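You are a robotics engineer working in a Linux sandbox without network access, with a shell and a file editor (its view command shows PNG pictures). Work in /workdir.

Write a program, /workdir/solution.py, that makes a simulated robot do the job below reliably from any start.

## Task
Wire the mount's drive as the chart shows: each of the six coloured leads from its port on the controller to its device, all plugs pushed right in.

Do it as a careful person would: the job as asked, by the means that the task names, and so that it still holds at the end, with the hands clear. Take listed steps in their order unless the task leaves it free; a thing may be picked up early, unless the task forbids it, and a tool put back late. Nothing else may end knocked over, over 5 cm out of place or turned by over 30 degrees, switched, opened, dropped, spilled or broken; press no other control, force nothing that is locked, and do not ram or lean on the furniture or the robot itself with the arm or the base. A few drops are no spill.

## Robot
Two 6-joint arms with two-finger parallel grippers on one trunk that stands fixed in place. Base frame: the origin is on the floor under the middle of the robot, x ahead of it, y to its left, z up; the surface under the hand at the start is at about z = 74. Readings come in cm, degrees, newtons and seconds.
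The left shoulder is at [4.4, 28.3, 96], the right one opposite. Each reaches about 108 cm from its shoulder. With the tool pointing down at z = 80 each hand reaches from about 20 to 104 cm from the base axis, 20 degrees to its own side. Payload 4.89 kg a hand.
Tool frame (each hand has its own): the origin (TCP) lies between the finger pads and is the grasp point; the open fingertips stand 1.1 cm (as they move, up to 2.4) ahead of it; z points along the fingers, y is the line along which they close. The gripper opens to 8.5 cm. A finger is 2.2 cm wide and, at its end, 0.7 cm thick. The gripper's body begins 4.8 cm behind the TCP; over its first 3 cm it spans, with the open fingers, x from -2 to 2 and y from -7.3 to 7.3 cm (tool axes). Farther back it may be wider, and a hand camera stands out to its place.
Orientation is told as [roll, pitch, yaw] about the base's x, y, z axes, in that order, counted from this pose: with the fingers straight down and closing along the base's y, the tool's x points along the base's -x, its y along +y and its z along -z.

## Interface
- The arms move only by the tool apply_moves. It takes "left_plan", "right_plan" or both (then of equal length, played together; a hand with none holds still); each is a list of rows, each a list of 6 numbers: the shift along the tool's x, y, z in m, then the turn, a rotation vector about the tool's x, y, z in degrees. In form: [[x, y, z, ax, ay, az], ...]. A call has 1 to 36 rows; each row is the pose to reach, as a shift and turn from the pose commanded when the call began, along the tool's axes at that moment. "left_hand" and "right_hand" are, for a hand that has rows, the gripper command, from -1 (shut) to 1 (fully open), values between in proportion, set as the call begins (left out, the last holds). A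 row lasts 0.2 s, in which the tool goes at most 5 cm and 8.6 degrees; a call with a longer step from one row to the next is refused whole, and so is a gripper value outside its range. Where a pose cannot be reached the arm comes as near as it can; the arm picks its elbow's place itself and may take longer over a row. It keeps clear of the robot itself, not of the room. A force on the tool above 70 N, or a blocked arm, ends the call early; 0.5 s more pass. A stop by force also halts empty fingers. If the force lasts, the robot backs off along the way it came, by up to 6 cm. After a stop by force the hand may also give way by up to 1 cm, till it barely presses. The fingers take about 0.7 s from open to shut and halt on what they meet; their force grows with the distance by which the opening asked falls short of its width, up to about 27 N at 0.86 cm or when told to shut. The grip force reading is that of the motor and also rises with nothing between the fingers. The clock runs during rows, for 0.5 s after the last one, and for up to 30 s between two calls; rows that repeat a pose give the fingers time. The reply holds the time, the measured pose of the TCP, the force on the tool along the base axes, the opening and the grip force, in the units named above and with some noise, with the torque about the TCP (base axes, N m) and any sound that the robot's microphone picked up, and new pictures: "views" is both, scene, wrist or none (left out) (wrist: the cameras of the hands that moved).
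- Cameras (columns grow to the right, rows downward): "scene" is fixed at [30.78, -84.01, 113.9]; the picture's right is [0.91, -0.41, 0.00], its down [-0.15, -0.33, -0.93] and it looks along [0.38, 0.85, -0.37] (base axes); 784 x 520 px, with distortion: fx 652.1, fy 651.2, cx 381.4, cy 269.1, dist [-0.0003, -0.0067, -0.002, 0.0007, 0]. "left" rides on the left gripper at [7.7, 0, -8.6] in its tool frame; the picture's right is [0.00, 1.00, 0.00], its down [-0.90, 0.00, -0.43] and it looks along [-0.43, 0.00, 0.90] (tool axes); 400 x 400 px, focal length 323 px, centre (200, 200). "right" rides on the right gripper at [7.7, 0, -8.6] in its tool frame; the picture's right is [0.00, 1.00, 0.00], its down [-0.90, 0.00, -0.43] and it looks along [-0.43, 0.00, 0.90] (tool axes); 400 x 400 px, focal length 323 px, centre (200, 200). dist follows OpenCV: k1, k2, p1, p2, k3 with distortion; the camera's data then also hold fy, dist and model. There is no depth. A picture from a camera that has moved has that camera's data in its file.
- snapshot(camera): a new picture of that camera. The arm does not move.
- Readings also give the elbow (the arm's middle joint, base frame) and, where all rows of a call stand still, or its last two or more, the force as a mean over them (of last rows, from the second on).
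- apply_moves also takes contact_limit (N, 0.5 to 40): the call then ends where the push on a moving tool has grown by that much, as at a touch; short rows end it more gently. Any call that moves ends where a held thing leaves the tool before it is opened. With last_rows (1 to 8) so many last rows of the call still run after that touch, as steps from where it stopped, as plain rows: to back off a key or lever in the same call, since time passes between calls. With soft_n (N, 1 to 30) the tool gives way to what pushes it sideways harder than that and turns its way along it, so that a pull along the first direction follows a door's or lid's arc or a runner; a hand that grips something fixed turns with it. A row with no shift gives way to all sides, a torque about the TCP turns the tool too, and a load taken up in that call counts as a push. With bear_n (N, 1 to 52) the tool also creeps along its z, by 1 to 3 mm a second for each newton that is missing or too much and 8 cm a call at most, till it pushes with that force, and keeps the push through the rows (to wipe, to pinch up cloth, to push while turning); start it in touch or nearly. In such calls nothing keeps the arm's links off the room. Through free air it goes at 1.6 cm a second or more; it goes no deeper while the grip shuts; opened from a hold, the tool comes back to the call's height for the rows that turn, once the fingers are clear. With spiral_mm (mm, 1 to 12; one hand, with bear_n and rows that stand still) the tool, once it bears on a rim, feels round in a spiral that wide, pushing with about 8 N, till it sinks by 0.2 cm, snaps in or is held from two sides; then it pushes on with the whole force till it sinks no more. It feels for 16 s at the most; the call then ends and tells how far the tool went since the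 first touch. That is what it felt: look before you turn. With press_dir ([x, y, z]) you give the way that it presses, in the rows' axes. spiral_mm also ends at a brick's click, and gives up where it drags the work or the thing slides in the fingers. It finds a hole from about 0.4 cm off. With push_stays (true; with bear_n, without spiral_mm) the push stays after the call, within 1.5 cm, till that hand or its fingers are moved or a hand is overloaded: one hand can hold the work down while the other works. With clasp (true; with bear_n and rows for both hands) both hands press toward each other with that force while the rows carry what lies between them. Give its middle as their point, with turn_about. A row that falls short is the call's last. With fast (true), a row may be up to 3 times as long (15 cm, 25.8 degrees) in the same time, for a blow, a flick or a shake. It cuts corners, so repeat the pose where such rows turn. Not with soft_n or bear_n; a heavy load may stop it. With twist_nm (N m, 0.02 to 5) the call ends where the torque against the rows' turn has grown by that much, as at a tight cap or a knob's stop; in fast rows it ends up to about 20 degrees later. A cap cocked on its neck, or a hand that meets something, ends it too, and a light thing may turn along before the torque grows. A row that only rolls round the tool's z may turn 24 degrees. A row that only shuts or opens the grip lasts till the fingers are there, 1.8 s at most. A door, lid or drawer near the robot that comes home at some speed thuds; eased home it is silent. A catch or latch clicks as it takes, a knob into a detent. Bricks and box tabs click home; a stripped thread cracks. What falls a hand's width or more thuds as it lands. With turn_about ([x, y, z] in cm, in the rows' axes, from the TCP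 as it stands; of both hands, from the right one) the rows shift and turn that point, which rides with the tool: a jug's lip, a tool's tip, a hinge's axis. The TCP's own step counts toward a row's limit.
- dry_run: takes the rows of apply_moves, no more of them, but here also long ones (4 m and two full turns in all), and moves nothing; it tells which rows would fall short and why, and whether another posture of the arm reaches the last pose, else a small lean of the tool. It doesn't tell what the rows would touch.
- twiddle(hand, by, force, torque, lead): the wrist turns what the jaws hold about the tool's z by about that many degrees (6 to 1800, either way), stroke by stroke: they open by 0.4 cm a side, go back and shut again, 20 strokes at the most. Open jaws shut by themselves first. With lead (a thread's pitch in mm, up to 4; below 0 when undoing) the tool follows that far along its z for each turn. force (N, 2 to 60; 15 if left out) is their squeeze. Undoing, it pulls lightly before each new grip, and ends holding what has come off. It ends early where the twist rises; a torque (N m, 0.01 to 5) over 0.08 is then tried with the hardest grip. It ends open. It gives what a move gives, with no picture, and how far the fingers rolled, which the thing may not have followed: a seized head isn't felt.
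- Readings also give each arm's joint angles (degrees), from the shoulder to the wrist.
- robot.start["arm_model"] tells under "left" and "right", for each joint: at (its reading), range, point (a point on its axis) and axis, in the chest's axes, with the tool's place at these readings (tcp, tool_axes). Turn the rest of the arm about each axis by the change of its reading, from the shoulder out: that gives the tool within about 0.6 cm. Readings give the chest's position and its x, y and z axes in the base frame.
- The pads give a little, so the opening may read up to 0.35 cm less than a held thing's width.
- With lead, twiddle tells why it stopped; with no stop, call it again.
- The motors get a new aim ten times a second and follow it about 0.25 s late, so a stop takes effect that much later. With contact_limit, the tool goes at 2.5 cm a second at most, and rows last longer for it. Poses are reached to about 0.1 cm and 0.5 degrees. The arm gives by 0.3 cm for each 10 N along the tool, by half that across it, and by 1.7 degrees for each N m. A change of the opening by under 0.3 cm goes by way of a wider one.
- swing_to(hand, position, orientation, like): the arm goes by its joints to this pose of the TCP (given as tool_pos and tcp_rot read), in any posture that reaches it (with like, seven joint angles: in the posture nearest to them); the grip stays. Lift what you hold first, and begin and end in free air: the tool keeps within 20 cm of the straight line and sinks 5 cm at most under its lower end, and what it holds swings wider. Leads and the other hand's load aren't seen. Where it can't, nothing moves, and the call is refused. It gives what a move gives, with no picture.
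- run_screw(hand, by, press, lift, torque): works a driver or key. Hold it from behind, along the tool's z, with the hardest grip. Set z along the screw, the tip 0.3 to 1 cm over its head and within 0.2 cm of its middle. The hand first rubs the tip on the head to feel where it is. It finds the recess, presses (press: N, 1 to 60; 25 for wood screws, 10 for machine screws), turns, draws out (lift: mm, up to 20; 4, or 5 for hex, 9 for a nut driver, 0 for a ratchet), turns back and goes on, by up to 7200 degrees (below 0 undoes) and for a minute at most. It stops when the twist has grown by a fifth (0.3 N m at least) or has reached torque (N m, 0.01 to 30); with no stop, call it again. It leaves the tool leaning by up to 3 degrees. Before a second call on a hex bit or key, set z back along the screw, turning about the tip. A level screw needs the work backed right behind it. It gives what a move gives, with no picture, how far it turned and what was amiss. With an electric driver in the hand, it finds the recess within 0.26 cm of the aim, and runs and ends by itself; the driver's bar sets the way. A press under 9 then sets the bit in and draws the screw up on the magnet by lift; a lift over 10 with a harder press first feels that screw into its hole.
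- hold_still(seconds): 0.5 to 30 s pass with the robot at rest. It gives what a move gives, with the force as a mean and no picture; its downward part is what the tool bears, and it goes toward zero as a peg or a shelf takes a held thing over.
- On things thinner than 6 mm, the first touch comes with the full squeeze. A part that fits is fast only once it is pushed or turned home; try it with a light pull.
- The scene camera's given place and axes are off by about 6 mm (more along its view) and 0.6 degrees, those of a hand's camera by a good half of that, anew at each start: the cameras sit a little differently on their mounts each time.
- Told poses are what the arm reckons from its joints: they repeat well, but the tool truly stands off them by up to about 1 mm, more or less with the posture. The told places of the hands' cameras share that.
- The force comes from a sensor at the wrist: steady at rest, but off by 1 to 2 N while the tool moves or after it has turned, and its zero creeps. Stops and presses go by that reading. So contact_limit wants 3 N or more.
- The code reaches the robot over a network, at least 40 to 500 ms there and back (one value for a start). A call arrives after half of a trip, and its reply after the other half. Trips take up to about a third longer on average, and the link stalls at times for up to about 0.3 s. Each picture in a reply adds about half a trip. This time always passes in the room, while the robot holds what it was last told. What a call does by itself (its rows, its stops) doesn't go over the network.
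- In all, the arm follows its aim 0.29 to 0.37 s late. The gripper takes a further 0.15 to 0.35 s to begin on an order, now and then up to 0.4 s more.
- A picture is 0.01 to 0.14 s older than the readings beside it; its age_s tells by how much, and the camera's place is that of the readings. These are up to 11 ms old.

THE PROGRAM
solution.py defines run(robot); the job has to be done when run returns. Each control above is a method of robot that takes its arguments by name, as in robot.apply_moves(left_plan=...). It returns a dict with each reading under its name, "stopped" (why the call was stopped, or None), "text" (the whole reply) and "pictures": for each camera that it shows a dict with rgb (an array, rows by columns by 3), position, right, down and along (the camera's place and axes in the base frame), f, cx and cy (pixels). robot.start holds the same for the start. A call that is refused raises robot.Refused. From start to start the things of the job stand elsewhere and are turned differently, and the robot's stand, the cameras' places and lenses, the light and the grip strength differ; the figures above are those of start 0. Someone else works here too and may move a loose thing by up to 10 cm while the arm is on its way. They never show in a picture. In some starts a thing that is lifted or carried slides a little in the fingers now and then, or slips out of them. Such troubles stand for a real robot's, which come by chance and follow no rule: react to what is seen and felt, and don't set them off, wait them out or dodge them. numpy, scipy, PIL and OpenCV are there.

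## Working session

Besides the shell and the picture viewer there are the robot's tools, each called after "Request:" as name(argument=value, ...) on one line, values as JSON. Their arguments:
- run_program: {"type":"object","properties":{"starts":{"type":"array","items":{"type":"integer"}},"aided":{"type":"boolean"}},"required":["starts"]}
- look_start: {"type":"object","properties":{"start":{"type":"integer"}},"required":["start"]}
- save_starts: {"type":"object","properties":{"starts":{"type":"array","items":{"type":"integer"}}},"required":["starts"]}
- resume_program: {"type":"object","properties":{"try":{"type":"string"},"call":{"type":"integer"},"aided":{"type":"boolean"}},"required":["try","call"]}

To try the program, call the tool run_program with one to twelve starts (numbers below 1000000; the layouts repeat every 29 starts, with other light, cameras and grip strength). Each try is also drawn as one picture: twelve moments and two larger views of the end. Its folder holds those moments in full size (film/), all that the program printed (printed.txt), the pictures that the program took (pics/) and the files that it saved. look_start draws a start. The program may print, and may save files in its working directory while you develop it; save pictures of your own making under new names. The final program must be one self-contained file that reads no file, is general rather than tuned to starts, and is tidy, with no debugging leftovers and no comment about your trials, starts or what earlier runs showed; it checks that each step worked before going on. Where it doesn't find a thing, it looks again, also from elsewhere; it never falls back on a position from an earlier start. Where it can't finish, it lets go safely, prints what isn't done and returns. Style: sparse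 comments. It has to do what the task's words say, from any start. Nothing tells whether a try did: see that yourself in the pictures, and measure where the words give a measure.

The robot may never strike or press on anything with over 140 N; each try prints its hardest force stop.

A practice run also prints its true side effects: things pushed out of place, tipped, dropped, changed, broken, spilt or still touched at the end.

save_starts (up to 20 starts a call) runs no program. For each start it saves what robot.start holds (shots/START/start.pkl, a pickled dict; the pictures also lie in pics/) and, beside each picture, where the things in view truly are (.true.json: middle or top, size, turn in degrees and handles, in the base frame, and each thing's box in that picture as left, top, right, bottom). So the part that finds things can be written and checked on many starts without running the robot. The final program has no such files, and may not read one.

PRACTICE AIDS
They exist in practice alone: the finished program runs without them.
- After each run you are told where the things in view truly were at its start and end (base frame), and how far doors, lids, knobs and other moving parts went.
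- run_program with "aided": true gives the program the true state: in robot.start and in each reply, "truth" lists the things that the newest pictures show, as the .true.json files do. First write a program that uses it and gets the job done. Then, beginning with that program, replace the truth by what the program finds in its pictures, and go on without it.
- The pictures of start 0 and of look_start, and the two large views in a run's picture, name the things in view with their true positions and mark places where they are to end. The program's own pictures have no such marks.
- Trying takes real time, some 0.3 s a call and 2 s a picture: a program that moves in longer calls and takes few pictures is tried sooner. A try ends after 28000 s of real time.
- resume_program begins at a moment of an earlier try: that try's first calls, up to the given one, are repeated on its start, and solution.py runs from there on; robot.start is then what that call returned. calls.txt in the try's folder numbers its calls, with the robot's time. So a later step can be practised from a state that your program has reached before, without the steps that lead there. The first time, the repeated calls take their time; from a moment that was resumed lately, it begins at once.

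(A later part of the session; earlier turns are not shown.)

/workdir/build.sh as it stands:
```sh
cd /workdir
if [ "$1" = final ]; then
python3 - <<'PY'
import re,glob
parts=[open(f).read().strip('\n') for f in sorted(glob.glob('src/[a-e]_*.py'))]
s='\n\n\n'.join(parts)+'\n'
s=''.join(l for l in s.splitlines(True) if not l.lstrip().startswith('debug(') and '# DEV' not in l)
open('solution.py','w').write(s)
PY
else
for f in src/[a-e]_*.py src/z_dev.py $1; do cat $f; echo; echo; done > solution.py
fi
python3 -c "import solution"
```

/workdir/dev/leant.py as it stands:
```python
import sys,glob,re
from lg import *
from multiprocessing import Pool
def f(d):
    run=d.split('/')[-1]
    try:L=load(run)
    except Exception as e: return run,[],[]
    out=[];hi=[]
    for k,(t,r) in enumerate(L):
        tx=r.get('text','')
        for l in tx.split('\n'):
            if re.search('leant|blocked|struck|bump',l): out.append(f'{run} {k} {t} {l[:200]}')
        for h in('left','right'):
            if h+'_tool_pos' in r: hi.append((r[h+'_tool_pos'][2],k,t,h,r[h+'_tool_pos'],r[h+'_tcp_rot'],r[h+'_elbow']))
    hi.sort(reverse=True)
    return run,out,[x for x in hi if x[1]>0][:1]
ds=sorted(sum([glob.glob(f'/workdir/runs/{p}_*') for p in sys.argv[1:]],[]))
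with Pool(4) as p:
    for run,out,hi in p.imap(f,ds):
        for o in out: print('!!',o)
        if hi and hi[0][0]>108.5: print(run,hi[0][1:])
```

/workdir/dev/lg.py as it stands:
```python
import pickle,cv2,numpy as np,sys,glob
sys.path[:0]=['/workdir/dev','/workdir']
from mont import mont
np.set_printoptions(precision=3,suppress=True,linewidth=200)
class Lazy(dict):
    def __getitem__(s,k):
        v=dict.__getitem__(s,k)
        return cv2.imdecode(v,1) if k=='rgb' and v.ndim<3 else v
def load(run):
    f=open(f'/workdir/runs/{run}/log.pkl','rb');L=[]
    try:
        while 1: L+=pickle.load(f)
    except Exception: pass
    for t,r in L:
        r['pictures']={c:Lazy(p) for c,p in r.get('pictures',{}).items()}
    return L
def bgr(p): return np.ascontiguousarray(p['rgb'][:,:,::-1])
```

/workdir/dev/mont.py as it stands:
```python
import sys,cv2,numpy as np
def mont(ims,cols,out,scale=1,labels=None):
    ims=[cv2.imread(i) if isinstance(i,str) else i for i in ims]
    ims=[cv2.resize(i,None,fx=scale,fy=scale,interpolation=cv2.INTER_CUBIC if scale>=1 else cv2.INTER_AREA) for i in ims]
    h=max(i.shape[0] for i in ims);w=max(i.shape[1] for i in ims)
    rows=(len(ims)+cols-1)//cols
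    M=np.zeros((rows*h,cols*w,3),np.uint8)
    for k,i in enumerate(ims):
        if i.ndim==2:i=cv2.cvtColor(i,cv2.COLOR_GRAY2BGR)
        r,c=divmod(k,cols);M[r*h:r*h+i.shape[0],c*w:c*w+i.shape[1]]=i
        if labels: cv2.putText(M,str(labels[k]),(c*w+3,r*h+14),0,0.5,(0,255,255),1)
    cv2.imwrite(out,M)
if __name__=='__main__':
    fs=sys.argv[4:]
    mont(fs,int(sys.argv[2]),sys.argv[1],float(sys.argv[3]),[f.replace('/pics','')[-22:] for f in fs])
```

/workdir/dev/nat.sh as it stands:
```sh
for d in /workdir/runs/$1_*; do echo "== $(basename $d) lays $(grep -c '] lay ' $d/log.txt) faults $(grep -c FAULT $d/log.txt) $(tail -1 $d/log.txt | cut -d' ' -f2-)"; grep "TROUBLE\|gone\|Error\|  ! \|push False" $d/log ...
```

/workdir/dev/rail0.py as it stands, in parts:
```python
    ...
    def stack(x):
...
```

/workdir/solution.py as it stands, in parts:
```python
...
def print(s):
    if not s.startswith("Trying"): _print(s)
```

Request:
run_program(starts=[177,192,194,196,197,198,199,200,201,202])

```text
start 177: the program ran to its end; ended at 1570 s after 523 calls; force stops 0; side effects: none; picture: runs/024_start177/film.png
truly, at the start (base frame, cm): red lead middle [63.2, 3.8, 74.4]; red plug middle [74.8, 6.8, 74.7], turned -92.0 degrees; red plug middle [74.1, -1.3, 74.7], turned -100.0 degrees; yellow lead middle [68.0, 31.1, 74.3]; yellow plug middle [79.4, 27.6, 74.7], turned -123.0 degrees; yellow plug middle [76.0, 22.2, 74.7], turned -123.0 degrees; blue lead middle [73.1, -14.7, 74.3]; blue plug middle [83.1, -8.2, 74.7], turned -73.0 degrees; blue plug middle [85.0, -14.4, 74.7], turned -73.0 degrees; green lead middle [71.3, -1.9, 74.3]; green plug middle [81.3, 3.9, 74.7], turned -83.0 degrees; green plug middle [83.7, -2.4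, 74.7], turned -76.0 degrees; white lead middle [73.0, -32.8, 74.3]; white plug middle [84.6, -34.1, 74.7], turned -112.0 degrees; white plug middle [82.2, -40.0, 74.7], turned -112.0 degrees; purple lead middle [64.5, -26.4, 74.4]
truly, at the end (base frame, cm): red lead middle [78.5, 14.5, 75.9]; red plug middle [88.1, 2.5, 77.4], turned -90.0 degrees; yellow lead middle [77.7, 8.5, 75.6]; yellow plug middle [88.3, -0.9, 77.4], turned -90.0 degrees; blue lead middle [77.3, 3.2, 75.6]; blue plug middle [88.3, 10.5, 77.4], turned -90.0 degrees; blue plug middle [88.2, -4.3, 77.4], turned -90.0 degrees; green lead middle [77.3, -15.2, 75.6]; green plug middle [88.3, -7.7, 77.4], turned -90.0 degrees; green plug middle [88.3, -22.5, 77.4], turned -90.0 degrees; white lead middle [77.7, -20.5, 75.7]; white plug middle [88.0, -11.1, 77.4], turned -90.0 degrees; white plug middle [88.1, -30.0, 77.4], turned -90.0 degrees; purple lead middle [78.5, -26.4, 75.9]; purple plug middle [88.3, -14.5, 77.4], turned -90.0 degrees; purple plug middle [88.3, -38.5, 77.4], turned -90.0 degrees
12 of 12 plugs are right in.

start 192: the program ran to its end; ended at 1567 s after 556 calls; force stops 0; side effects: none; picture: runs/024_start192/film.png
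truly, at the start (base frame, cm): red lead middle [67.3, 6.7, 74.3]; red plug middle [78.3, 10.7, 74.7], turned -86.0 degrees; red plug middle [78.8, 4.3, 74.7], turned -86.0 degrees; yellow lead middle [60.9, 23.0, 74.3]; yellow plug middle [72.3, 26.5, 74.7], turned -89.0 degrees; yellow plug middle [72.5, 20.1, 74.7], turned -89.0 degrees; blue lead middle [63.1, -21.1, 74.3]; blue plug middle [73.8, -15.8, 74.7], turned -79.0 degrees; blue plug middle [75.0, -22.1, 74.7], turned -79.0 degrees; green lead middle [67.6, -4.3, 74.3]; green plug middle [79.4, -2.3, 74.7], turned -96.0 degrees; green plug middle [78.8, -8.6, 74.7], turned -96.0 degrees; white lead middle [66.8, -42.4, 74.4]; white plug middle [78.4, -42.9, 74.7], turned -106.0 degrees; white plug middle [76.6, -48.9, 74.7], turned -109.0 degrees; purple lead middle [65.1, -34.2, 74.4]
truly, at the end (base frame, cm): red lead middle [73.5, 9.6, 75.7]; red plug middle [83.1, 21.5, 77.4], turned -90.0 degrees; red plug middle [83.1, -2.4, 77.4], turned -92.0 degrees; yellow lead middle [72.7, 3.5, 75.8]; yellow plug middle [83.3, 13.0, 77.4], turned -90.0 degrees; yellow plug middle [83.3, -5.9, 77.4], turned -90.0 degrees; blue lead middle [72.3, -1.7, 75.6]; blue plug middle [83.3, 5.5, 77.4], turned -90.0 degrees; blue plug middle [83.2, -9.3, 77.4], turned -90.0 degrees; green lead middle [72.3, -20.0, 75.5]; green plug middle [83.3, -12.7, 77.4], turned -90.0 degrees; green plug middle [83.3, -27.5, 77.4], turned -90.0 degrees; white lead middle [72.7, -25.5, 75.7]; white plug middle [83.1, -16.1, 77.4], turned -90.0 degrees; white plug middle [83.1, -35.0, 77.4], turned -90.0 degrees; purple lead middle [73.6, -31.5, 76.1]
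12 of 12 plugs are right in.

start 194: the program ran to its end; ended at 1601 s after 543 calls; force stops 0; side effects: none; picture: runs/024_start194/film.png
truly, at the start (base frame, cm): red lead middle [63.5, 14.3, 74.3]; red plug middle [75.0, 16.9, 74.7], turned -93.0 degrees; red plug middle [74.6, 10.5, 74.7], turned -93.0 degrees; yellow lead middle [54.9, 24.9, 74.3]; yellow plug middle [66.5, 27.5, 74.7], turned -93.0 degrees; yellow plug middle [66.2, 21.1, 74.7], turned -93.0 degrees; blue lead middle [60.7, -7.7, 74.4]; blue plug middle [72.2, -8.8, 74.7], turned -112.0 degrees; blue plug middle [70.8, -14.2, 74.7], turned -112.0 degrees; green lead middle [62.5, -1.3, 74.4]; green plug middle [73.7, 3.1, 74.7], turned -83.0 degrees; green plug middle [74.2, -3.0, 74.7], turned -85.0 degrees; white lead middle [62.7, -43.6, 74.3]; white plug middle [72.0, -36.4, 74.7], turned -68.0 degrees; white plug middle [74.4, -42.3, 74.7], turned -68.0 degrees; purple lead middle [56.6, -19.3, 74.3]
truly, at the end (base frame, cm): red lead middle [68.6, 14.5, 75.7]; red plug middle [78.1, 26.5, 77.4], turned -90.0 degrees; red plug middle [78.1, 2.5, 77.4], turned -90.0 degrees; yellow lead middle [67.7, 8.4, 75.8]; yellow plug middle [78.2, 18.0, 77.4], turned -90.0 degrees; yellow plug middle [78.3, -0.9, 77.4], turned -90.0 degrees; blue lead middle [67.3, 3.3, 75.6]; blue plug middle [78.2, 10.5, 77.4], turned -90.0 degrees; blue plug middle [78.2, -4.2, 77.4], turned -90.0 degrees; green lead middle [67.4, -15.0, 75.5]; green plug middle [78.3, -7.7, 77.4], turned -91.0 degrees; green plug middle [78.3, -22.5, 77.4], turned -90.0 degrees; white lead middle [67.7, -20.4, 75.8]; white plug middle [78.1, -11.1, 77.4], turned -90.0 degrees; white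 plug middle [78.1, -29.9, 77.4], turned -90.0 degrees; purple lead middle [68.6, -26.5, 75.8]
12 of 12 plugs are right in.

start 196: the program ran to its end; ended at 1571 s after 511 calls; force stops 0; side effects: none; picture: runs/024_start196/film.png
truly, at the start (base frame, cm): red lead middle [53.2, 12.0, 74.3]; red plug middle [64.3, 15.7, 74.7], turned -87.0 degrees; red plug middle [64.6, 9.3, 74.7], turned -87.0 degrees; yellow lead middle [53.0, 30.7, 74.3]; yellow plug middle [64.7, 28.7, 74.7], turned -115.0 degrees; yellow plug middle [62.0, 22.9, 74.7], turned -115.0 degrees; blue lead middle [56.3, -12.1, 74.4]; blue plug middle [67.0, -6.9, 74.7], turned -82.0 degrees; blue plug middle [68.1, -13.3, 74.7], turned -80.0 degrees; green lead middle [62.7, -6.0, 74.3]; green plug middle [73.1, 0.4, 74.7], turned -74.0 degrees; green plug middle [74.5, -5.9, 74.7], turned -72.0 degrees; white lead middle [56.3, -42.5, 74.3]; white plug middle [64.5, -34.1, 74.7], turned -60.0 degrees; white plug middle [67.7, -39.7, 74.7], turned -60.0 degrees; purple lead middle [52.1, -26.0, 74.3]
truly, at the end (base frame, cm): red lead middle [68.5, 14.5, 76.0]; red plug middle [78.1, 26.5, 77.4], turned -90.0 degrees; red plug middle [78.1, 2.5, 77.4], turned -90.0 degrees; yellow lead middle [67.7, 8.6, 75.6]; yellow plug middle [78.2, 18.0, 77.4], turned -90.0 degrees; yellow plug middle [78.2, -0.8, 77.4], turned -90.0 degrees; blue lead middle [67.3, 3.1, 75.7]; blue plug middle [78.2, 10.5, 77.4], turned -90.0 degrees; blue plug middle [78.3, -4.3, 77.4], turned -90.0 degrees; green lead middle [67.3, -15.1, 75.6]; green plug middle [78.3, -7.7, 77.4], turned -90.0 degrees; green plug middle [78.3, -22.5, 77.4], turned -90.0 degrees; white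 lead middle [67.7, -20.5, 75.8]; white plug middle [78.1, -11.1, 77.4], turned -90.0 degrees; white plug middle [78.1, -30.0, 77.4], turned -90.0 degrees; purple lead middle [68.6, -26.5, 75.7]
12 of 12 plugs are right in.

start 197: the program ran to its end; ended at 1798 s after 566 calls; force stops 0; side effects: none; picture: runs/024_start197/film.png
truly, at the start (base frame, cm): red lead middle [64.1, 8.2, 74.3]; red plug middle [75.6, 10.7, 74.7], turned -93.0 degrees; red plug middle [75.2, 4.3, 74.7], turned -93.0 degrees; yellow lead middle [66.7, 21.9, 74.3]; yellow plug middle [78.6, 22.5, 74.7], turned -103.0 degrees; yellow plug middle [77.2, 16.2, 74.7], turned -103.0 degrees; blue lead middle [68.9, -17.6, 74.4]; blue plug middle [80.0, -14.5, 74.7], turned -91.0 degrees; blue plug middle [80.7, -20.8, 74.7], turned -93.0 degrees; green lead middle [67.5, -10.4, 74.4]; green plug middle [77.4, -3.2, 74.7], turned -67.0 degrees; green plug middle [78.8, -8.7, 74.7], turned -67.0 degrees; white lead middle [65.9, -50.3, 74.3]; white plug middle [73.1, -41.1, 74.7], turned -54.0 degrees; white plug middle [76.9, -46.3, 74.7], turned -54.0 degrees; purple lead middle [72.2, -26.1, 74.3]
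truly, at the end (base frame, cm): red lead middle [78.6, 9.5, 75.7]; red plug middle [88.1, 21.5, 77.4], turned -90.0 degrees; red plug middle [88.1, -2.5, 77.4], turned -90.0 degrees; yellow lead middle [77.7, 3.5, 75.8]; yellow plug middle [88.3, 13.0, 77.4], turned -90.0 degrees; yellow plug middle [88.3, -5.9, 77.4], turned -90.0 degrees; blue lead middle [77.3, -1.8, 75.6]; blue plug middle [88.2, 5.5, 77.4], turned -90.0 degrees; blue plug middle [88.3, -9.3, 77.4], turned -90.0 degrees; green lead middle [77.4, -20.2, 75.5]; green plug middle [88.3, -12.7, 77.4], turned -90.0 degrees; green plug middle [88.3, -27.5, 77.4], turned -90.0 degrees; white lead middle [77.7, -25.5, 75.8]; white plug middle [88.0, -16.1, 77.4], turned -90.0 degrees; white plug middle [88.0, -35.0, 77.4], turned -90.0 degrees; purple lead middle [78.6, -31.4, 75.8]
12 of 12 plugs are right in.

start 198: the program ran to its end; ended at 1641 s after 564 calls; force stops 0; side effects: none; picture: runs/024_start198/film.png
truly, at the start (base frame, cm): red lead middle [65.8, 15.4, 74.3]; red plug middle [77.4, 17.1, 74.7], turned -97.0 degrees; red plug middle [76.6, 10.8, 74.7], turned -97.0 degrees; yellow lead middle [65.4, 25.6, 74.3]; yellow plug middle [77.1, 27.8, 74.7], turned -95.0 degrees; yellow plug middle [76.6, 21.4, 74.7], turned -95.0 degrees; blue lead middle [61.3, -15.0, 74.3]; blue plug middle [71.1, -8.2, 74.7], turned -73.0 degrees; blue plug middle [73.0, -14.2, 74.7], turned -68.0 degrees; green lead middle [68.3, -8.8, 74.4]; green plug middle [75.8, 0.1, 74.7], turned -59.0 degrees; green plug middle [79.9, -5.0, 74.7], turned -56.0 degrees; white lead middle [62.5, -33.2, 74.3]; white plug middle [74.2, -32.3, 74.7], turned -102.0 degrees;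 white plug middle [72.9, -38.6, 74.7], turned -102.0 degrees; purple lead middle [66.8, -17.5, 74.5]
truly, at the end (base frame, cm): red lead middle [73.5, 14.5, 76.0]; red plug middle [83.1, 26.5, 77.4], turned -90.0 degrees; red plug middle [83.1, 2.5, 77.4], turned -90.0 degrees; yellow lead middle [72.7, 8.7, 75.6]; yellow plug middle [83.2, 18.0, 77.4], turned -90.0 degrees; yellow plug middle [83.3, -0.8, 77.4], turned -90.0 degrees; blue lead middle [72.3, 3.1, 75.7]; blue plug middle [83.2, 10.5, 77.4], turned -90.0 degrees; blue plug middle [83.3, -4.2, 77.4], turned -90.0 degrees; green lead middle [72.3, -15.1, 75.6]; green plug middle [83.3, -7.6, 77.4], turned -91.0 degrees; green plug middle [83.3, -22.5, 77.4], turned -90.0 degrees; white lead middle [72.7, -20.1, 75.9]; white plug middle [83.1, -11.0, 77.4], turned -90.0 degrees; white plug middle [83.1, -30.0, 77.4], turned -90.0 degrees; purple lead middle [73.5, -26.5, 75.7]
12 of 12 plugs are right in.

start 199: the program ran to its end; ended at 1533 s after 521 calls; force stops 0; side effects: none; picture: runs/024_start199/film.png
truly, at the start (base frame, cm): red lead middle [58.9, 12.2, 74.3]; red plug middle [70.0, 15.8, 74.7], turned -88.0 degrees; red plug middle [70.3, 9.4, 74.7], turned -88.0 degrees; yellow lead middle [54.9, 31.7, 74.3]; yellow plug middle [66.6, 29.3, 74.7], turned -117.0 degrees; yellow plug middle [63.6, 23.6, 74.7], turned -117.0 degrees; blue lead middle [55.1, -14.8, 74.3]; blue plug middle [66.4, -9.7, 74.7], turned -73.0 degrees; blue plug middle [66.3, -16.2, 74.7], turned -80.0 degrees; green lead middle [56.6, -5.0, 74.3]; green plug middle [66.0, 2.4, 74.7], turned -67.0 degrees; green plug middle [68.5, -3.5, 74.7], turned -67.0 degrees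; white lead middle [63.4, -36.8, 74.3]; white plug middle [75.1, -35.9, 74.7], turned -101.0 degrees; white plug middle [73.9, -42.1, 74.7], turned -101.0 degrees; purple lead middle [60.7, -23.9, 74.3]
truly, at the end (base frame, cm): red lead middle [68.6, 14.5, 75.7]; red plug middle [78.1, 2.5, 77.4], turned -90.0 degrees; yellow lead middle [67.7, 8.5, 75.8]; yellow plug middle [78.3, -0.9, 77.4], turned -90.0 degrees; blue lead middle [67.3, 3.2, 75.6]; blue plug middle [78.2, 10.5, 77.4], turned -90.0 degrees; blue plug middle [78.2, -4.3, 77.4], turned -90.0 degrees; green lead middle [67.3, -15.1, 75.6]; green plug middle [78.3, -7.7, 77.4], turned -90.0 degrees; white lead middle [67.7, -20.4, 75.8]; white plug middle [78.0, -11.1, 77.3], turned -90.0 degrees; white plug middle [78.1, -30.0, 77.4], turned -90.0 degrees; purple lead middle [68.6, -26.5, 75.7]; purple plug middle [78.3, -14.5, 77.4], turned -89.0 degrees; purple plug middle [78.3, -38.5, 77.4], turned -90.0 degrees
12 of 12 plugs are right in.

start 200: the program ran to its end; ended at 1495 s after 549 calls; force stops 0; side effects: none; picture: runs/024_start200/film.png
truly, at the start (base frame, cm): red lead middle [54.6, 10.0, 74.3]; red plug middle [64.3, 16.6, 74.7], turned -72.0 degrees; red plug middle [66.3, 10.5, 74.7], turned -72.0 degrees; yellow lead middle [53.5, 29.7, 74.3]; yellow plug middle [65.2, 27.9, 74.7], turned -114.0 degrees; yellow plug middle [62.6, 22.1, 74.7], turned -114.0 degrees; blue lead middle [57.3, -16.0, 74.3]; blue plug middle [67.5, -9.9, 74.7], turned -75.0 degrees; blue plug middle [69.2, -16.1, 74.7], turned -75.0 degrees; green lead middle [58.9, -1.2, 74.3]; green plug middle [70.5, 1.7, 74.7], turned -91.0 degrees; green plug middle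 [70.3, -4.7, 74.7], turned -91.0 degrees; white lead middle [62.6, -41.1, 74.3]; white plug middle [73.9, -38.0, 74.7], turned -90.0 degrees; white plug middle [73.9, -44.4, 74.7], turned -90.0 degrees; purple lead middle [62.5, -32.8, 74.3]
truly, at the end (base frame, cm): red lead middle [68.6, 14.5, 75.7]; red plug middle [78.1, 26.5, 77.4], turned -90.0 degrees; red plug middle [78.1, 2.5, 77.4], turned -90.0 degrees; yellow lead middle [67.7, 8.5, 75.8]; yellow plug middle [78.3, 18.0, 77.4], turned -90.0 degrees; yellow plug middle [78.3, -0.9, 77.4], turned -90.0 degrees; blue lead middle [67.3, 3.2, 75.6]; blue plug middle [78.2, 10.5, 77.4], turned -90.0 degrees; blue plug middle [78.2, -4.3, 77.4], turned -89.0 degrees; green lead middle [67.3, -15.1, 75.5]; green plug middle [78.3, -7.7, 77.4], turned -90.0 degrees; green plug middle [78.3, -22.5, 77.4], turned -90.0 degrees; white lead middle [67.7, -20.5, 75.8]; white plug middle [78.1, -11.1, 77.4], turned -90.0 degrees; white plug middle [78.1, -30.0, 77.4], turned -90.0 degrees; purple lead middle [68.6, -26.5, 75.7]
12 of 12 plugs are right in.

start 201: the program ran to its end; ended at 1691 s after 574 calls; force stops 0; side effects: none; picture: runs/024_start201/film.png
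truly, at the start (base frame, cm): red lead middle [68.7, 2.2, 74.3]; red plug middle [78.3, 9.0, 74.7], turned -71.0 degrees; red plug middle [80.4, 2.9, 74.7], turned -71.0 degrees; yellow lead middle [72.6, 13.5, 74.3]; yellow plug middle [81.9, 20.8, 74.7], turned -67.0 degrees; yellow plug middle [84.4, 14.9, 74.7], turned -67.0 degrees; blue lead middle [69.8, -17.7, 74.3]; blue plug middle [81.7, -16.5, 74.7], turned -100.0 degrees; blue plug middle [80.6, -22.8, 74.7], turned -100.0 degrees; green lead middle [71.2, -5.7, 74.3]; green plug middle [82.8, -3.1, 74.7], turned -93.0 degrees; green plug middle [82.5, -9.5, 74.7], turned -93.0 degrees; white lead middle [66.5, -35.6, 74.4]; white plug middle [77.2, -37.8, 74.7], turned -120.0 degrees; white plug middle [76.2, -42.9, 74.7], turned -115.0 degrees; purple lead middle [71.1, -29.2, 74.4]
truly, at the end (base frame, cm): red lead middle [78.5, 9.5, 75.9]; red plug middle [88.1, 21.5, 77.4], turned -90.0 degrees; red plug middle [88.1, -2.5, 77.4], turned -90.0 degrees; yellow lead middle [77.7, 3.6, 75.7]; yellow plug middle [88.2, 13.0, 77.3], turned -90.0 degrees; yellow plug middle [88.2, -5.9, 77.4], turned -89.0 degrees; blue lead middle [77.3, -1.8, 75.6]; blue plug middle [88.2, 5.5, 77.4], turned -90.0 degrees; blue plug middle [88.3, -9.2, 77.4], turned -90.0 degrees; green lead middle [77.3, -20.1, 75.5]; green plug middle [88.2, -12.7, 77.4], turned -90.0 degrees; green plug middle [88.3, -27.5, 77.4], turned -90.0 degrees; white lead middle [77.7, -25.5, 75.8]; white plug middle [88.1, -16.0, 77.4], turned -90.0 degrees; white plug middle [88.1, -34.9, 77.3], turned -90.0 degrees; purple lead middle [78.6, -31.5, 75.8]
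12 of 12 plugs are right in.

start 202: the program ran to its end; ended at 1527 s after 533 calls; force stops 0; side effects: none; picture: runs/024_start202/film.png
truly, at the start (base frame, cm): red lead middle [69.2, 14.2, 74.3]; red plug middle [80.5, 17.2, 74.7], turned -91.0 degrees; red plug middle [80.5, 10.8, 74.7], turned -91.0 degrees; yellow lead middle [64.1, 28.2, 74.3]; yellow plug middle [75.8, 30.2, 74.7], turned -96.0 degrees; yellow plug middle [75.2, 23.9, 74.7], turned -96.0 degrees; blue lead middle [69.0, -18.9, 74.5]; blue plug middle [76.9, -10.1, 74.7], turned -60.0 degrees; blue plug middle [80.4, -15.4, 74.7], turned -57.0 degrees; green lead middle [70.9, -2.8, 74.3]; green plug middle [82.3, 1.0, 74.7], turned -87.0 degrees; green plug middle [82.6, -5.4, 74.7], turned -87.0 degrees; white lead middle [68.4, -45.2, 74.3]; white plug middle [75.6, -36.0, 74.7], turned -54.0 degrees; white plug middle [79.4, -41.1, 74.7], turned -54.0 degrees; purple lead middle [70.1, -21.2, 74.5]
truly, at the end (base frame, cm): red lead middle [78.5, 14.5, 75.8]; red plug middle [88.1, 2.5, 77.4], turned -91.0 degrees; yellow lead middle [77.7, 8.5, 75.9]; yellow plug middle [88.3, -0.9, 77.4], turned -90.0 degrees; blue lead middle [77.3, 3.1, 75.9]; blue plug middle [88.2, -4.3, 77.3], turned 90.0 degrees; blue plug middle [88.2, 10.5, 77.4], turned 90.0 degrees; green lead middle [77.3, -15.2, 75.5]; green plug middle [88.3, -7.7, 77.4], turned -90.0 degrees; white lead middle [77.7, -20.5, 75.7]; white plug middle [88.1, -11.1, 77.4], turned -90.0 degrees; white plug middle [88.1, -30.0, 77.4], turned -90.0 degrees; purple lead middle [78.5, -26.8, 76.0]; purple plug middle [88.3, -14.5, 77.4], turned -90.0 degrees; purple plug middle [88.3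, -38.5, 77.4], turned -90.0 degrees
12 of 12 plugs are right in.
```

```bash
cd /workdir/dev; sh nat.sh 024 90; python3 leant.py 024; grep "\] held" ../runs/024_*/log.txt | awk '$(NF-1)>2.5 || $NF<0.6' | cut -c9-
```

```text
== 024_start177 lays 6 faults 0 real 2453.189 cpu 48.777 MB 321
[31] ! lay/take  10 (right hand): FORCE  
== 024_start192 lays 8 faults 0 real 2541.157 cpu 54.634 MB 323
[272] green free 
== 024_start194 lays 7 faults 0 real 2633.919 cpu 52.670 MB 309
[252] green free 
== 024_start196 lays 6 faults 0 real 2628.908 cpu 49.689 MB 323

== 024_start197 lays 8 faults 0 real 2709.220 cpu 55.039 MB 319
[275] green free 
== 024_start198 lays 7 faults 0 real 2684.684 cpu 53.952 MB 314
[472] ! put_back/ease  4 (right hand): FORCE  [474] white plug has slid in the fingers 
== 024_start199 lays 6 faults 0 real 2426.482 cpu 50.134 MB 310

== 024_start200 lays 7 faults 0 real 2586.841 cpu 51.894 MB 308
[252] green free 
== 024_start201 lays 9 faults 0 real 2814.784 cpu 57.272 MB 316
[268] green free 
== 024_start202 lays 7 faults 0 real 2509.621 cpu 52.125 MB 319

024_start198/log.txt:[470] held 1.600 [-0.08  0.    2.24] [-0.06  0.   -0.22] -5.384 4.885 0.903
```

```bash
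cd /workdir && sh build.sh final && wc -l solution.py && awk 'length>120{print FILENAME": "FNR": "length}' solution.py; grep -n "debug\|DEV\|open(\|pickle\|truth\|\.support\|fit_plug\.x\|\.found" solution.py; python3 - <<'E'
import ast,re,collections
s=open('/workdir/solution.py').read();t=ast.parse(s)
loads=collections.Counter(n.id for n in ast.walk(t) if isinstance(n,ast.Name) and isinstance(n.ctx,ast.Load))
loads.update(n.attr for n in ast.walk(t) if isinstance(n,ast.Attribute) and isinstance(n.ctx,ast.Load))
for n in ast.walk(t):
    if isinstance(n,(ast.FunctionDef,ast.ClassDef)) and not loads[n.name] and not n.name.startswith('__'): print('unused def',n.name)
    if isinstance(n,(ast.Import,ast.ImportFrom)):
        for a in n.names:
            if not loads[a.asname or a.name]: print('unused import',a.name)
    if isinstance(n,ast.Attribute) and isinstance(n.ctx,ast.Store) and not loads[n.attr]: print('unused attr',n.attr)
    if isinstance(n,ast.FunctionDef):
        L={m.id for m in ast.walk(n) if isinstance(m,ast.Name) and isinstance(m.ctx,ast.Load)}
        St={m.id for m in ast.walk(n) if isinstance(m,ast.Name) and isinstance(m.ctx,ast.Store)}|{a.arg for a in n.args.args}
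        if St-L-{'_','self'}: print(n.name,'unused',St-L-{'_','self'})
for n in t.body:
    if isinstance(n,ast.Assign):
        for m in ast.walk(n.targets[0]):
            if isinstance(m,ast.Name) and not loads[m.id]: print('unused const',m.id)
print([s[:m.start()].count('\n') for m in re.finditer(r'\n\n\n\n|\n\n\n +\S| \n',s)])
E
grep -n "#" solution.py | cut -c1-140; grep -n "print(" solution.py; sed -n '/def plan_laying/,/def holds/p' solution.py
```

```text
1225 solution.py
[]
23:# The chart. sockets: y of the port and of the device on the rail; tip: length of the plug's metal;
24:# rim: the socket rim's radius, or its half width and half height.
44:# log(R/G) and log(B/G) of each lead, counted from those of the table's wood.
55:# ---------------------------------------------------------------- geometry
151:# ---------------------------------------------------------------- pictures
223:        # White differs little from wood and from the grey boxes in tint, so it must also be
224:        # narrow and brighter than what lies round it.
234:# ---------------------------------------------------------------- camera mounts
321:# ---------------------------------------------------------------- the rail and its sockets
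401:# ---------------------------------------------------------------- leads and plugs
558:    # The sleeve breaks the outline, and so does a white plug's tip, which is as pale as its body.
623:# ---------------------------------------------------------------- the arms
703:# ---------------------------------------------------------------- the job
709:# Leads wait side by side in lanes, behind the loops of those that are plugged in.
712:# The hand's course in laying a cable down: ahead of its goal and above it, in hanging lengths.
714:# With more than this hanging from the hand, the wrist would come near the shelf over the rail.
770:        # Each arm reckons its pose a little differently, so each keeps its own rail.
888:        # The left leg of the lead's U goes to the left socket, so that no loop forms, and the
889:        # first plug moves away from the second, so that its cable does not cover that.
995:            # The plugs of a lopsided lead drift to the side of its shorter leg.
654:            print("Something landed with a thud.")
783:                print(f"Looking again: {trouble}.")
1192:                print(f"Trying anew: {trouble}.")
1211:                    print(f"Not done: the {colour} lead is not plugged into the {kind} {name}.")
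1212:        print(f"{len(self.seated)} of {len(SOCKETS)} plugs are right in.")
1221:        print(f"Giving up: {trouble}.")
    def plan_laying(self, scene, must_move=None):
        """The first step of the cheapest way to have all loose leads lie ready, each near its
        sockets: a colour and a lane, or None if nothing needs moving."""
        paths = {colour: self.course(scene, colour) for colour in COLOURS if not self.anchors(scene, colour)}
        paths = {colour: path for colour, path in paths.items() if len(path) > 5}
        staying, moving, in_lane = {}, {}, {}
        for colour, path in paths.items():
            x, y, _ = self.rail.into(scene.points[colour]).T
            home = np.mean(LEADS[colour].sockets)
            staying[colour] = ((y.mean() - home) / 10) ** 2 if self.lies_ready(scene, colour, paths) else 45
            staying[colour] += 1000 * (colour == must_move)
            for lane in LANES:
                tops = self.lifted(middle_of(path), 23), self.lifted(self.rail.out([0, lane, 0]), 23)
                too_far = min(reach_left(self.hand_for(*tops), Pose(p, DOWN)) for p in tops) < 3
                moving[colour, lane] = 4 + 9 * self.layings[colour] + ((lane - home) / 10) ** 2 + 100 * too_far
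                share = np.mean((x < LANE_FRONT) & (abs(y - lane) < 6.5))
                in_lane[colour, lane] = min(300 * share, 10 + 40 * share)
        in_way = {(a, b): scene.hindrance(a, paths[a], paths[b]) for a, b in itertools.permutations(paths, 2)}

        @lru_cache(None)
        def cheapest(unmoved, lanes):
            options = [(sum(staying[colour] for colour in unmoved), None)]
            for colour, lane in itertools.product(sorted(unmoved), sorted(lanes)):
                others = unmoved - {colour}
                cost = moving[colour, lane] + sum(in_lane[other, lane] + in_way[other, colour] for other in others)
                cost += 0.5 * self.layings[colour] * len(others)
                options.append((cost + cheapest(others, lanes - {lane})[0], (colour, lane)))
            return min(options, key=lambda option: option[0])

        return cheapest(frozenset(paths), frozenset(LANES))[1]

    def holds(self, scene, colour, path, best):
```

```bash
cd /workdir/dev && cat > chart.py <<'E'
import pickle,glob,re,cv2,numpy as np
from mont import mont
ims=[];lab=[]
for d in sorted(glob.glob('../runs/017_*')+glob.glob('../runs/021_*')+glob.glob('../runs/024_*'),key=lambda d:int(d.split('start')[1])%29):
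    r=pickle.load(open(d+'/log.pkl','rb'))[0][1];p=r['pictures']['scene'];im=cv2.imdecode(p['rgb'],1)[...,::-1]
    rail=np.array(re.search(r'rail left \[(.*?)\]',open(d+'/log.txt').read()).group(1).split(),float)
    v,u=np.mgrid[1.1:-0.35:200j,30:-30:330j]
    P=rail+np.stack([7+14*v,u,8+26*v],-1)-p['position']
    q=P@np.array([p['right'],p['down'],p['along']]).T
    ims.append(cv2.remap(np.ascontiguousarray(im),(q[...,:2]/q[...,2:]*p['f']+[p['cx'],p['cy']]).astype(np.float32),None,cv2.INTER_CUBIC));lab.append(str(int(d.split('start')[1])%29))
mont(ims,6,'../v/a.png',1,lab)
E
python3 chart.py
```

```text
(no output)
```

View /workdir/v/a.png

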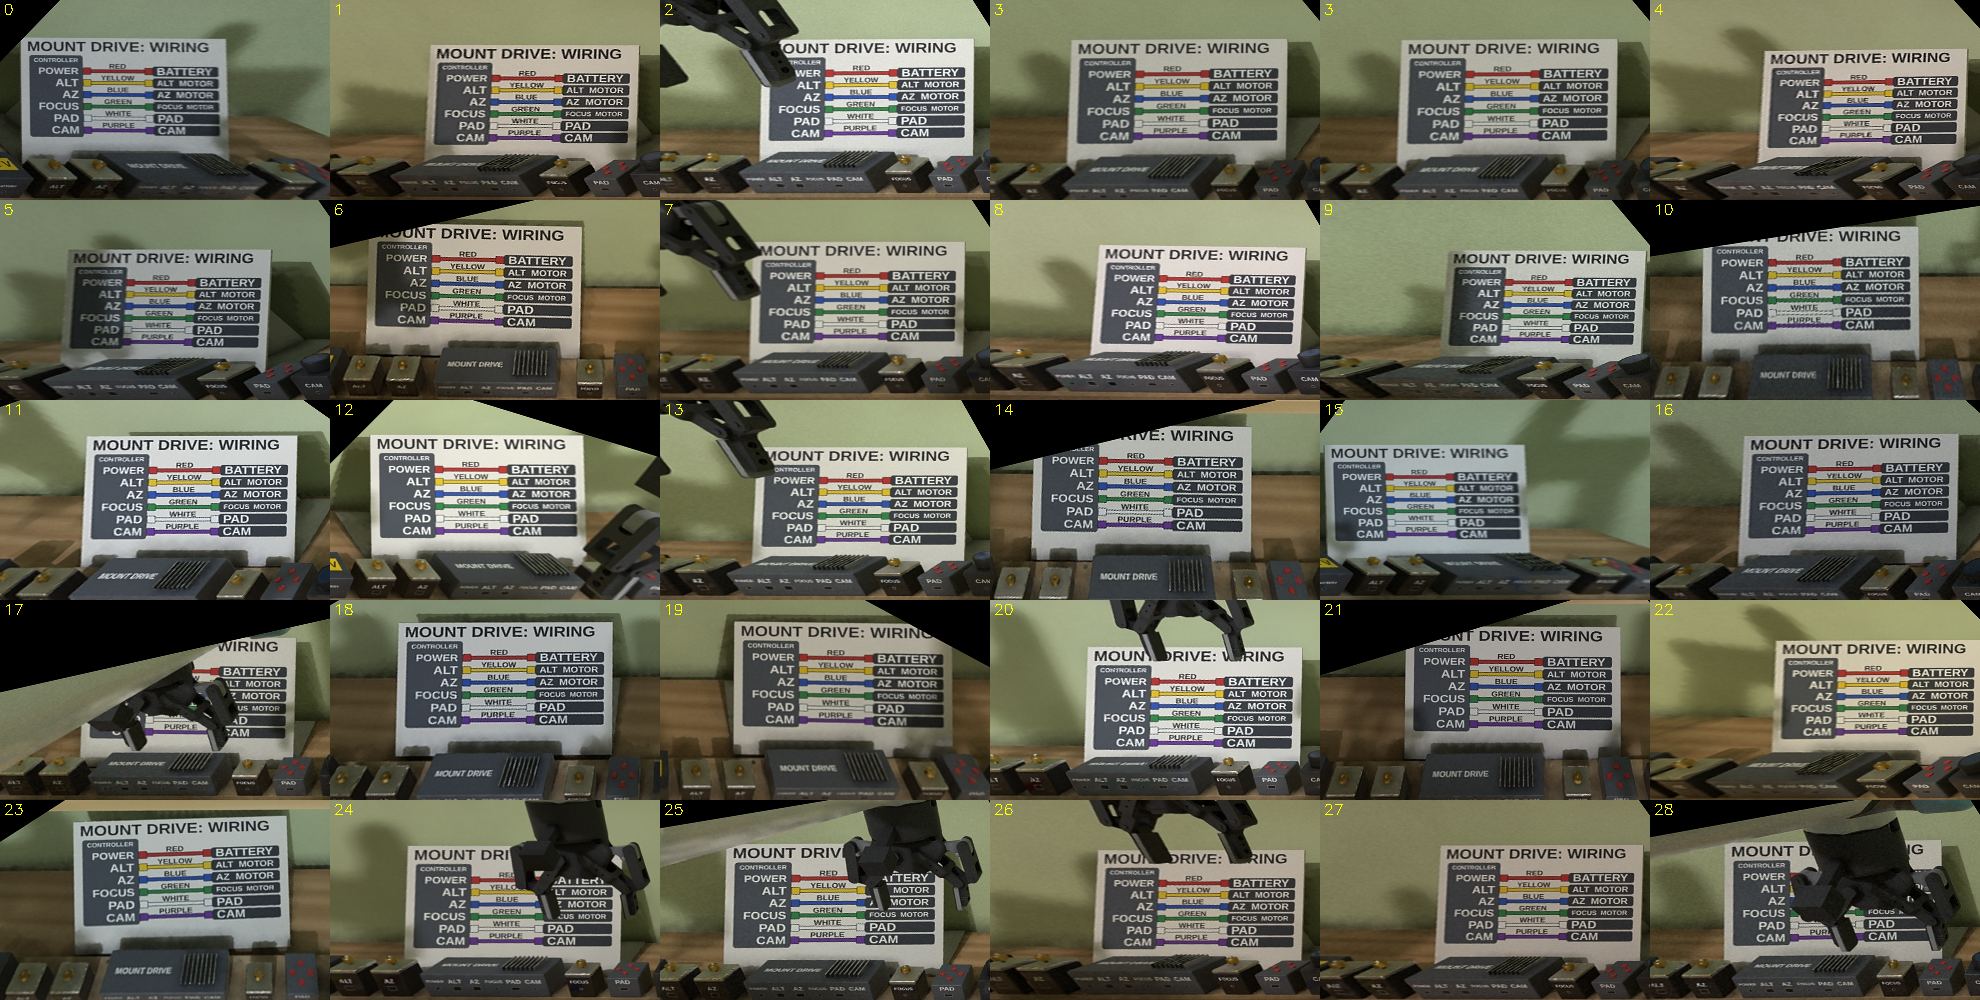

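```bash
cd /workdir && md5sum solution.py && cp solution.py dev/final_a.py && python3 -c "print([s%29 for s in (1005,2030,3457,4821,5999,70012,81234,99991,123456,345678,567890,912345)])"
```

```text
1ee2945fc0bb77f466f258ebb0d9961f  solution.py
[19, 0, 6, 7, 25, 6, 5, 28, 3, 27, 12, 5]
```

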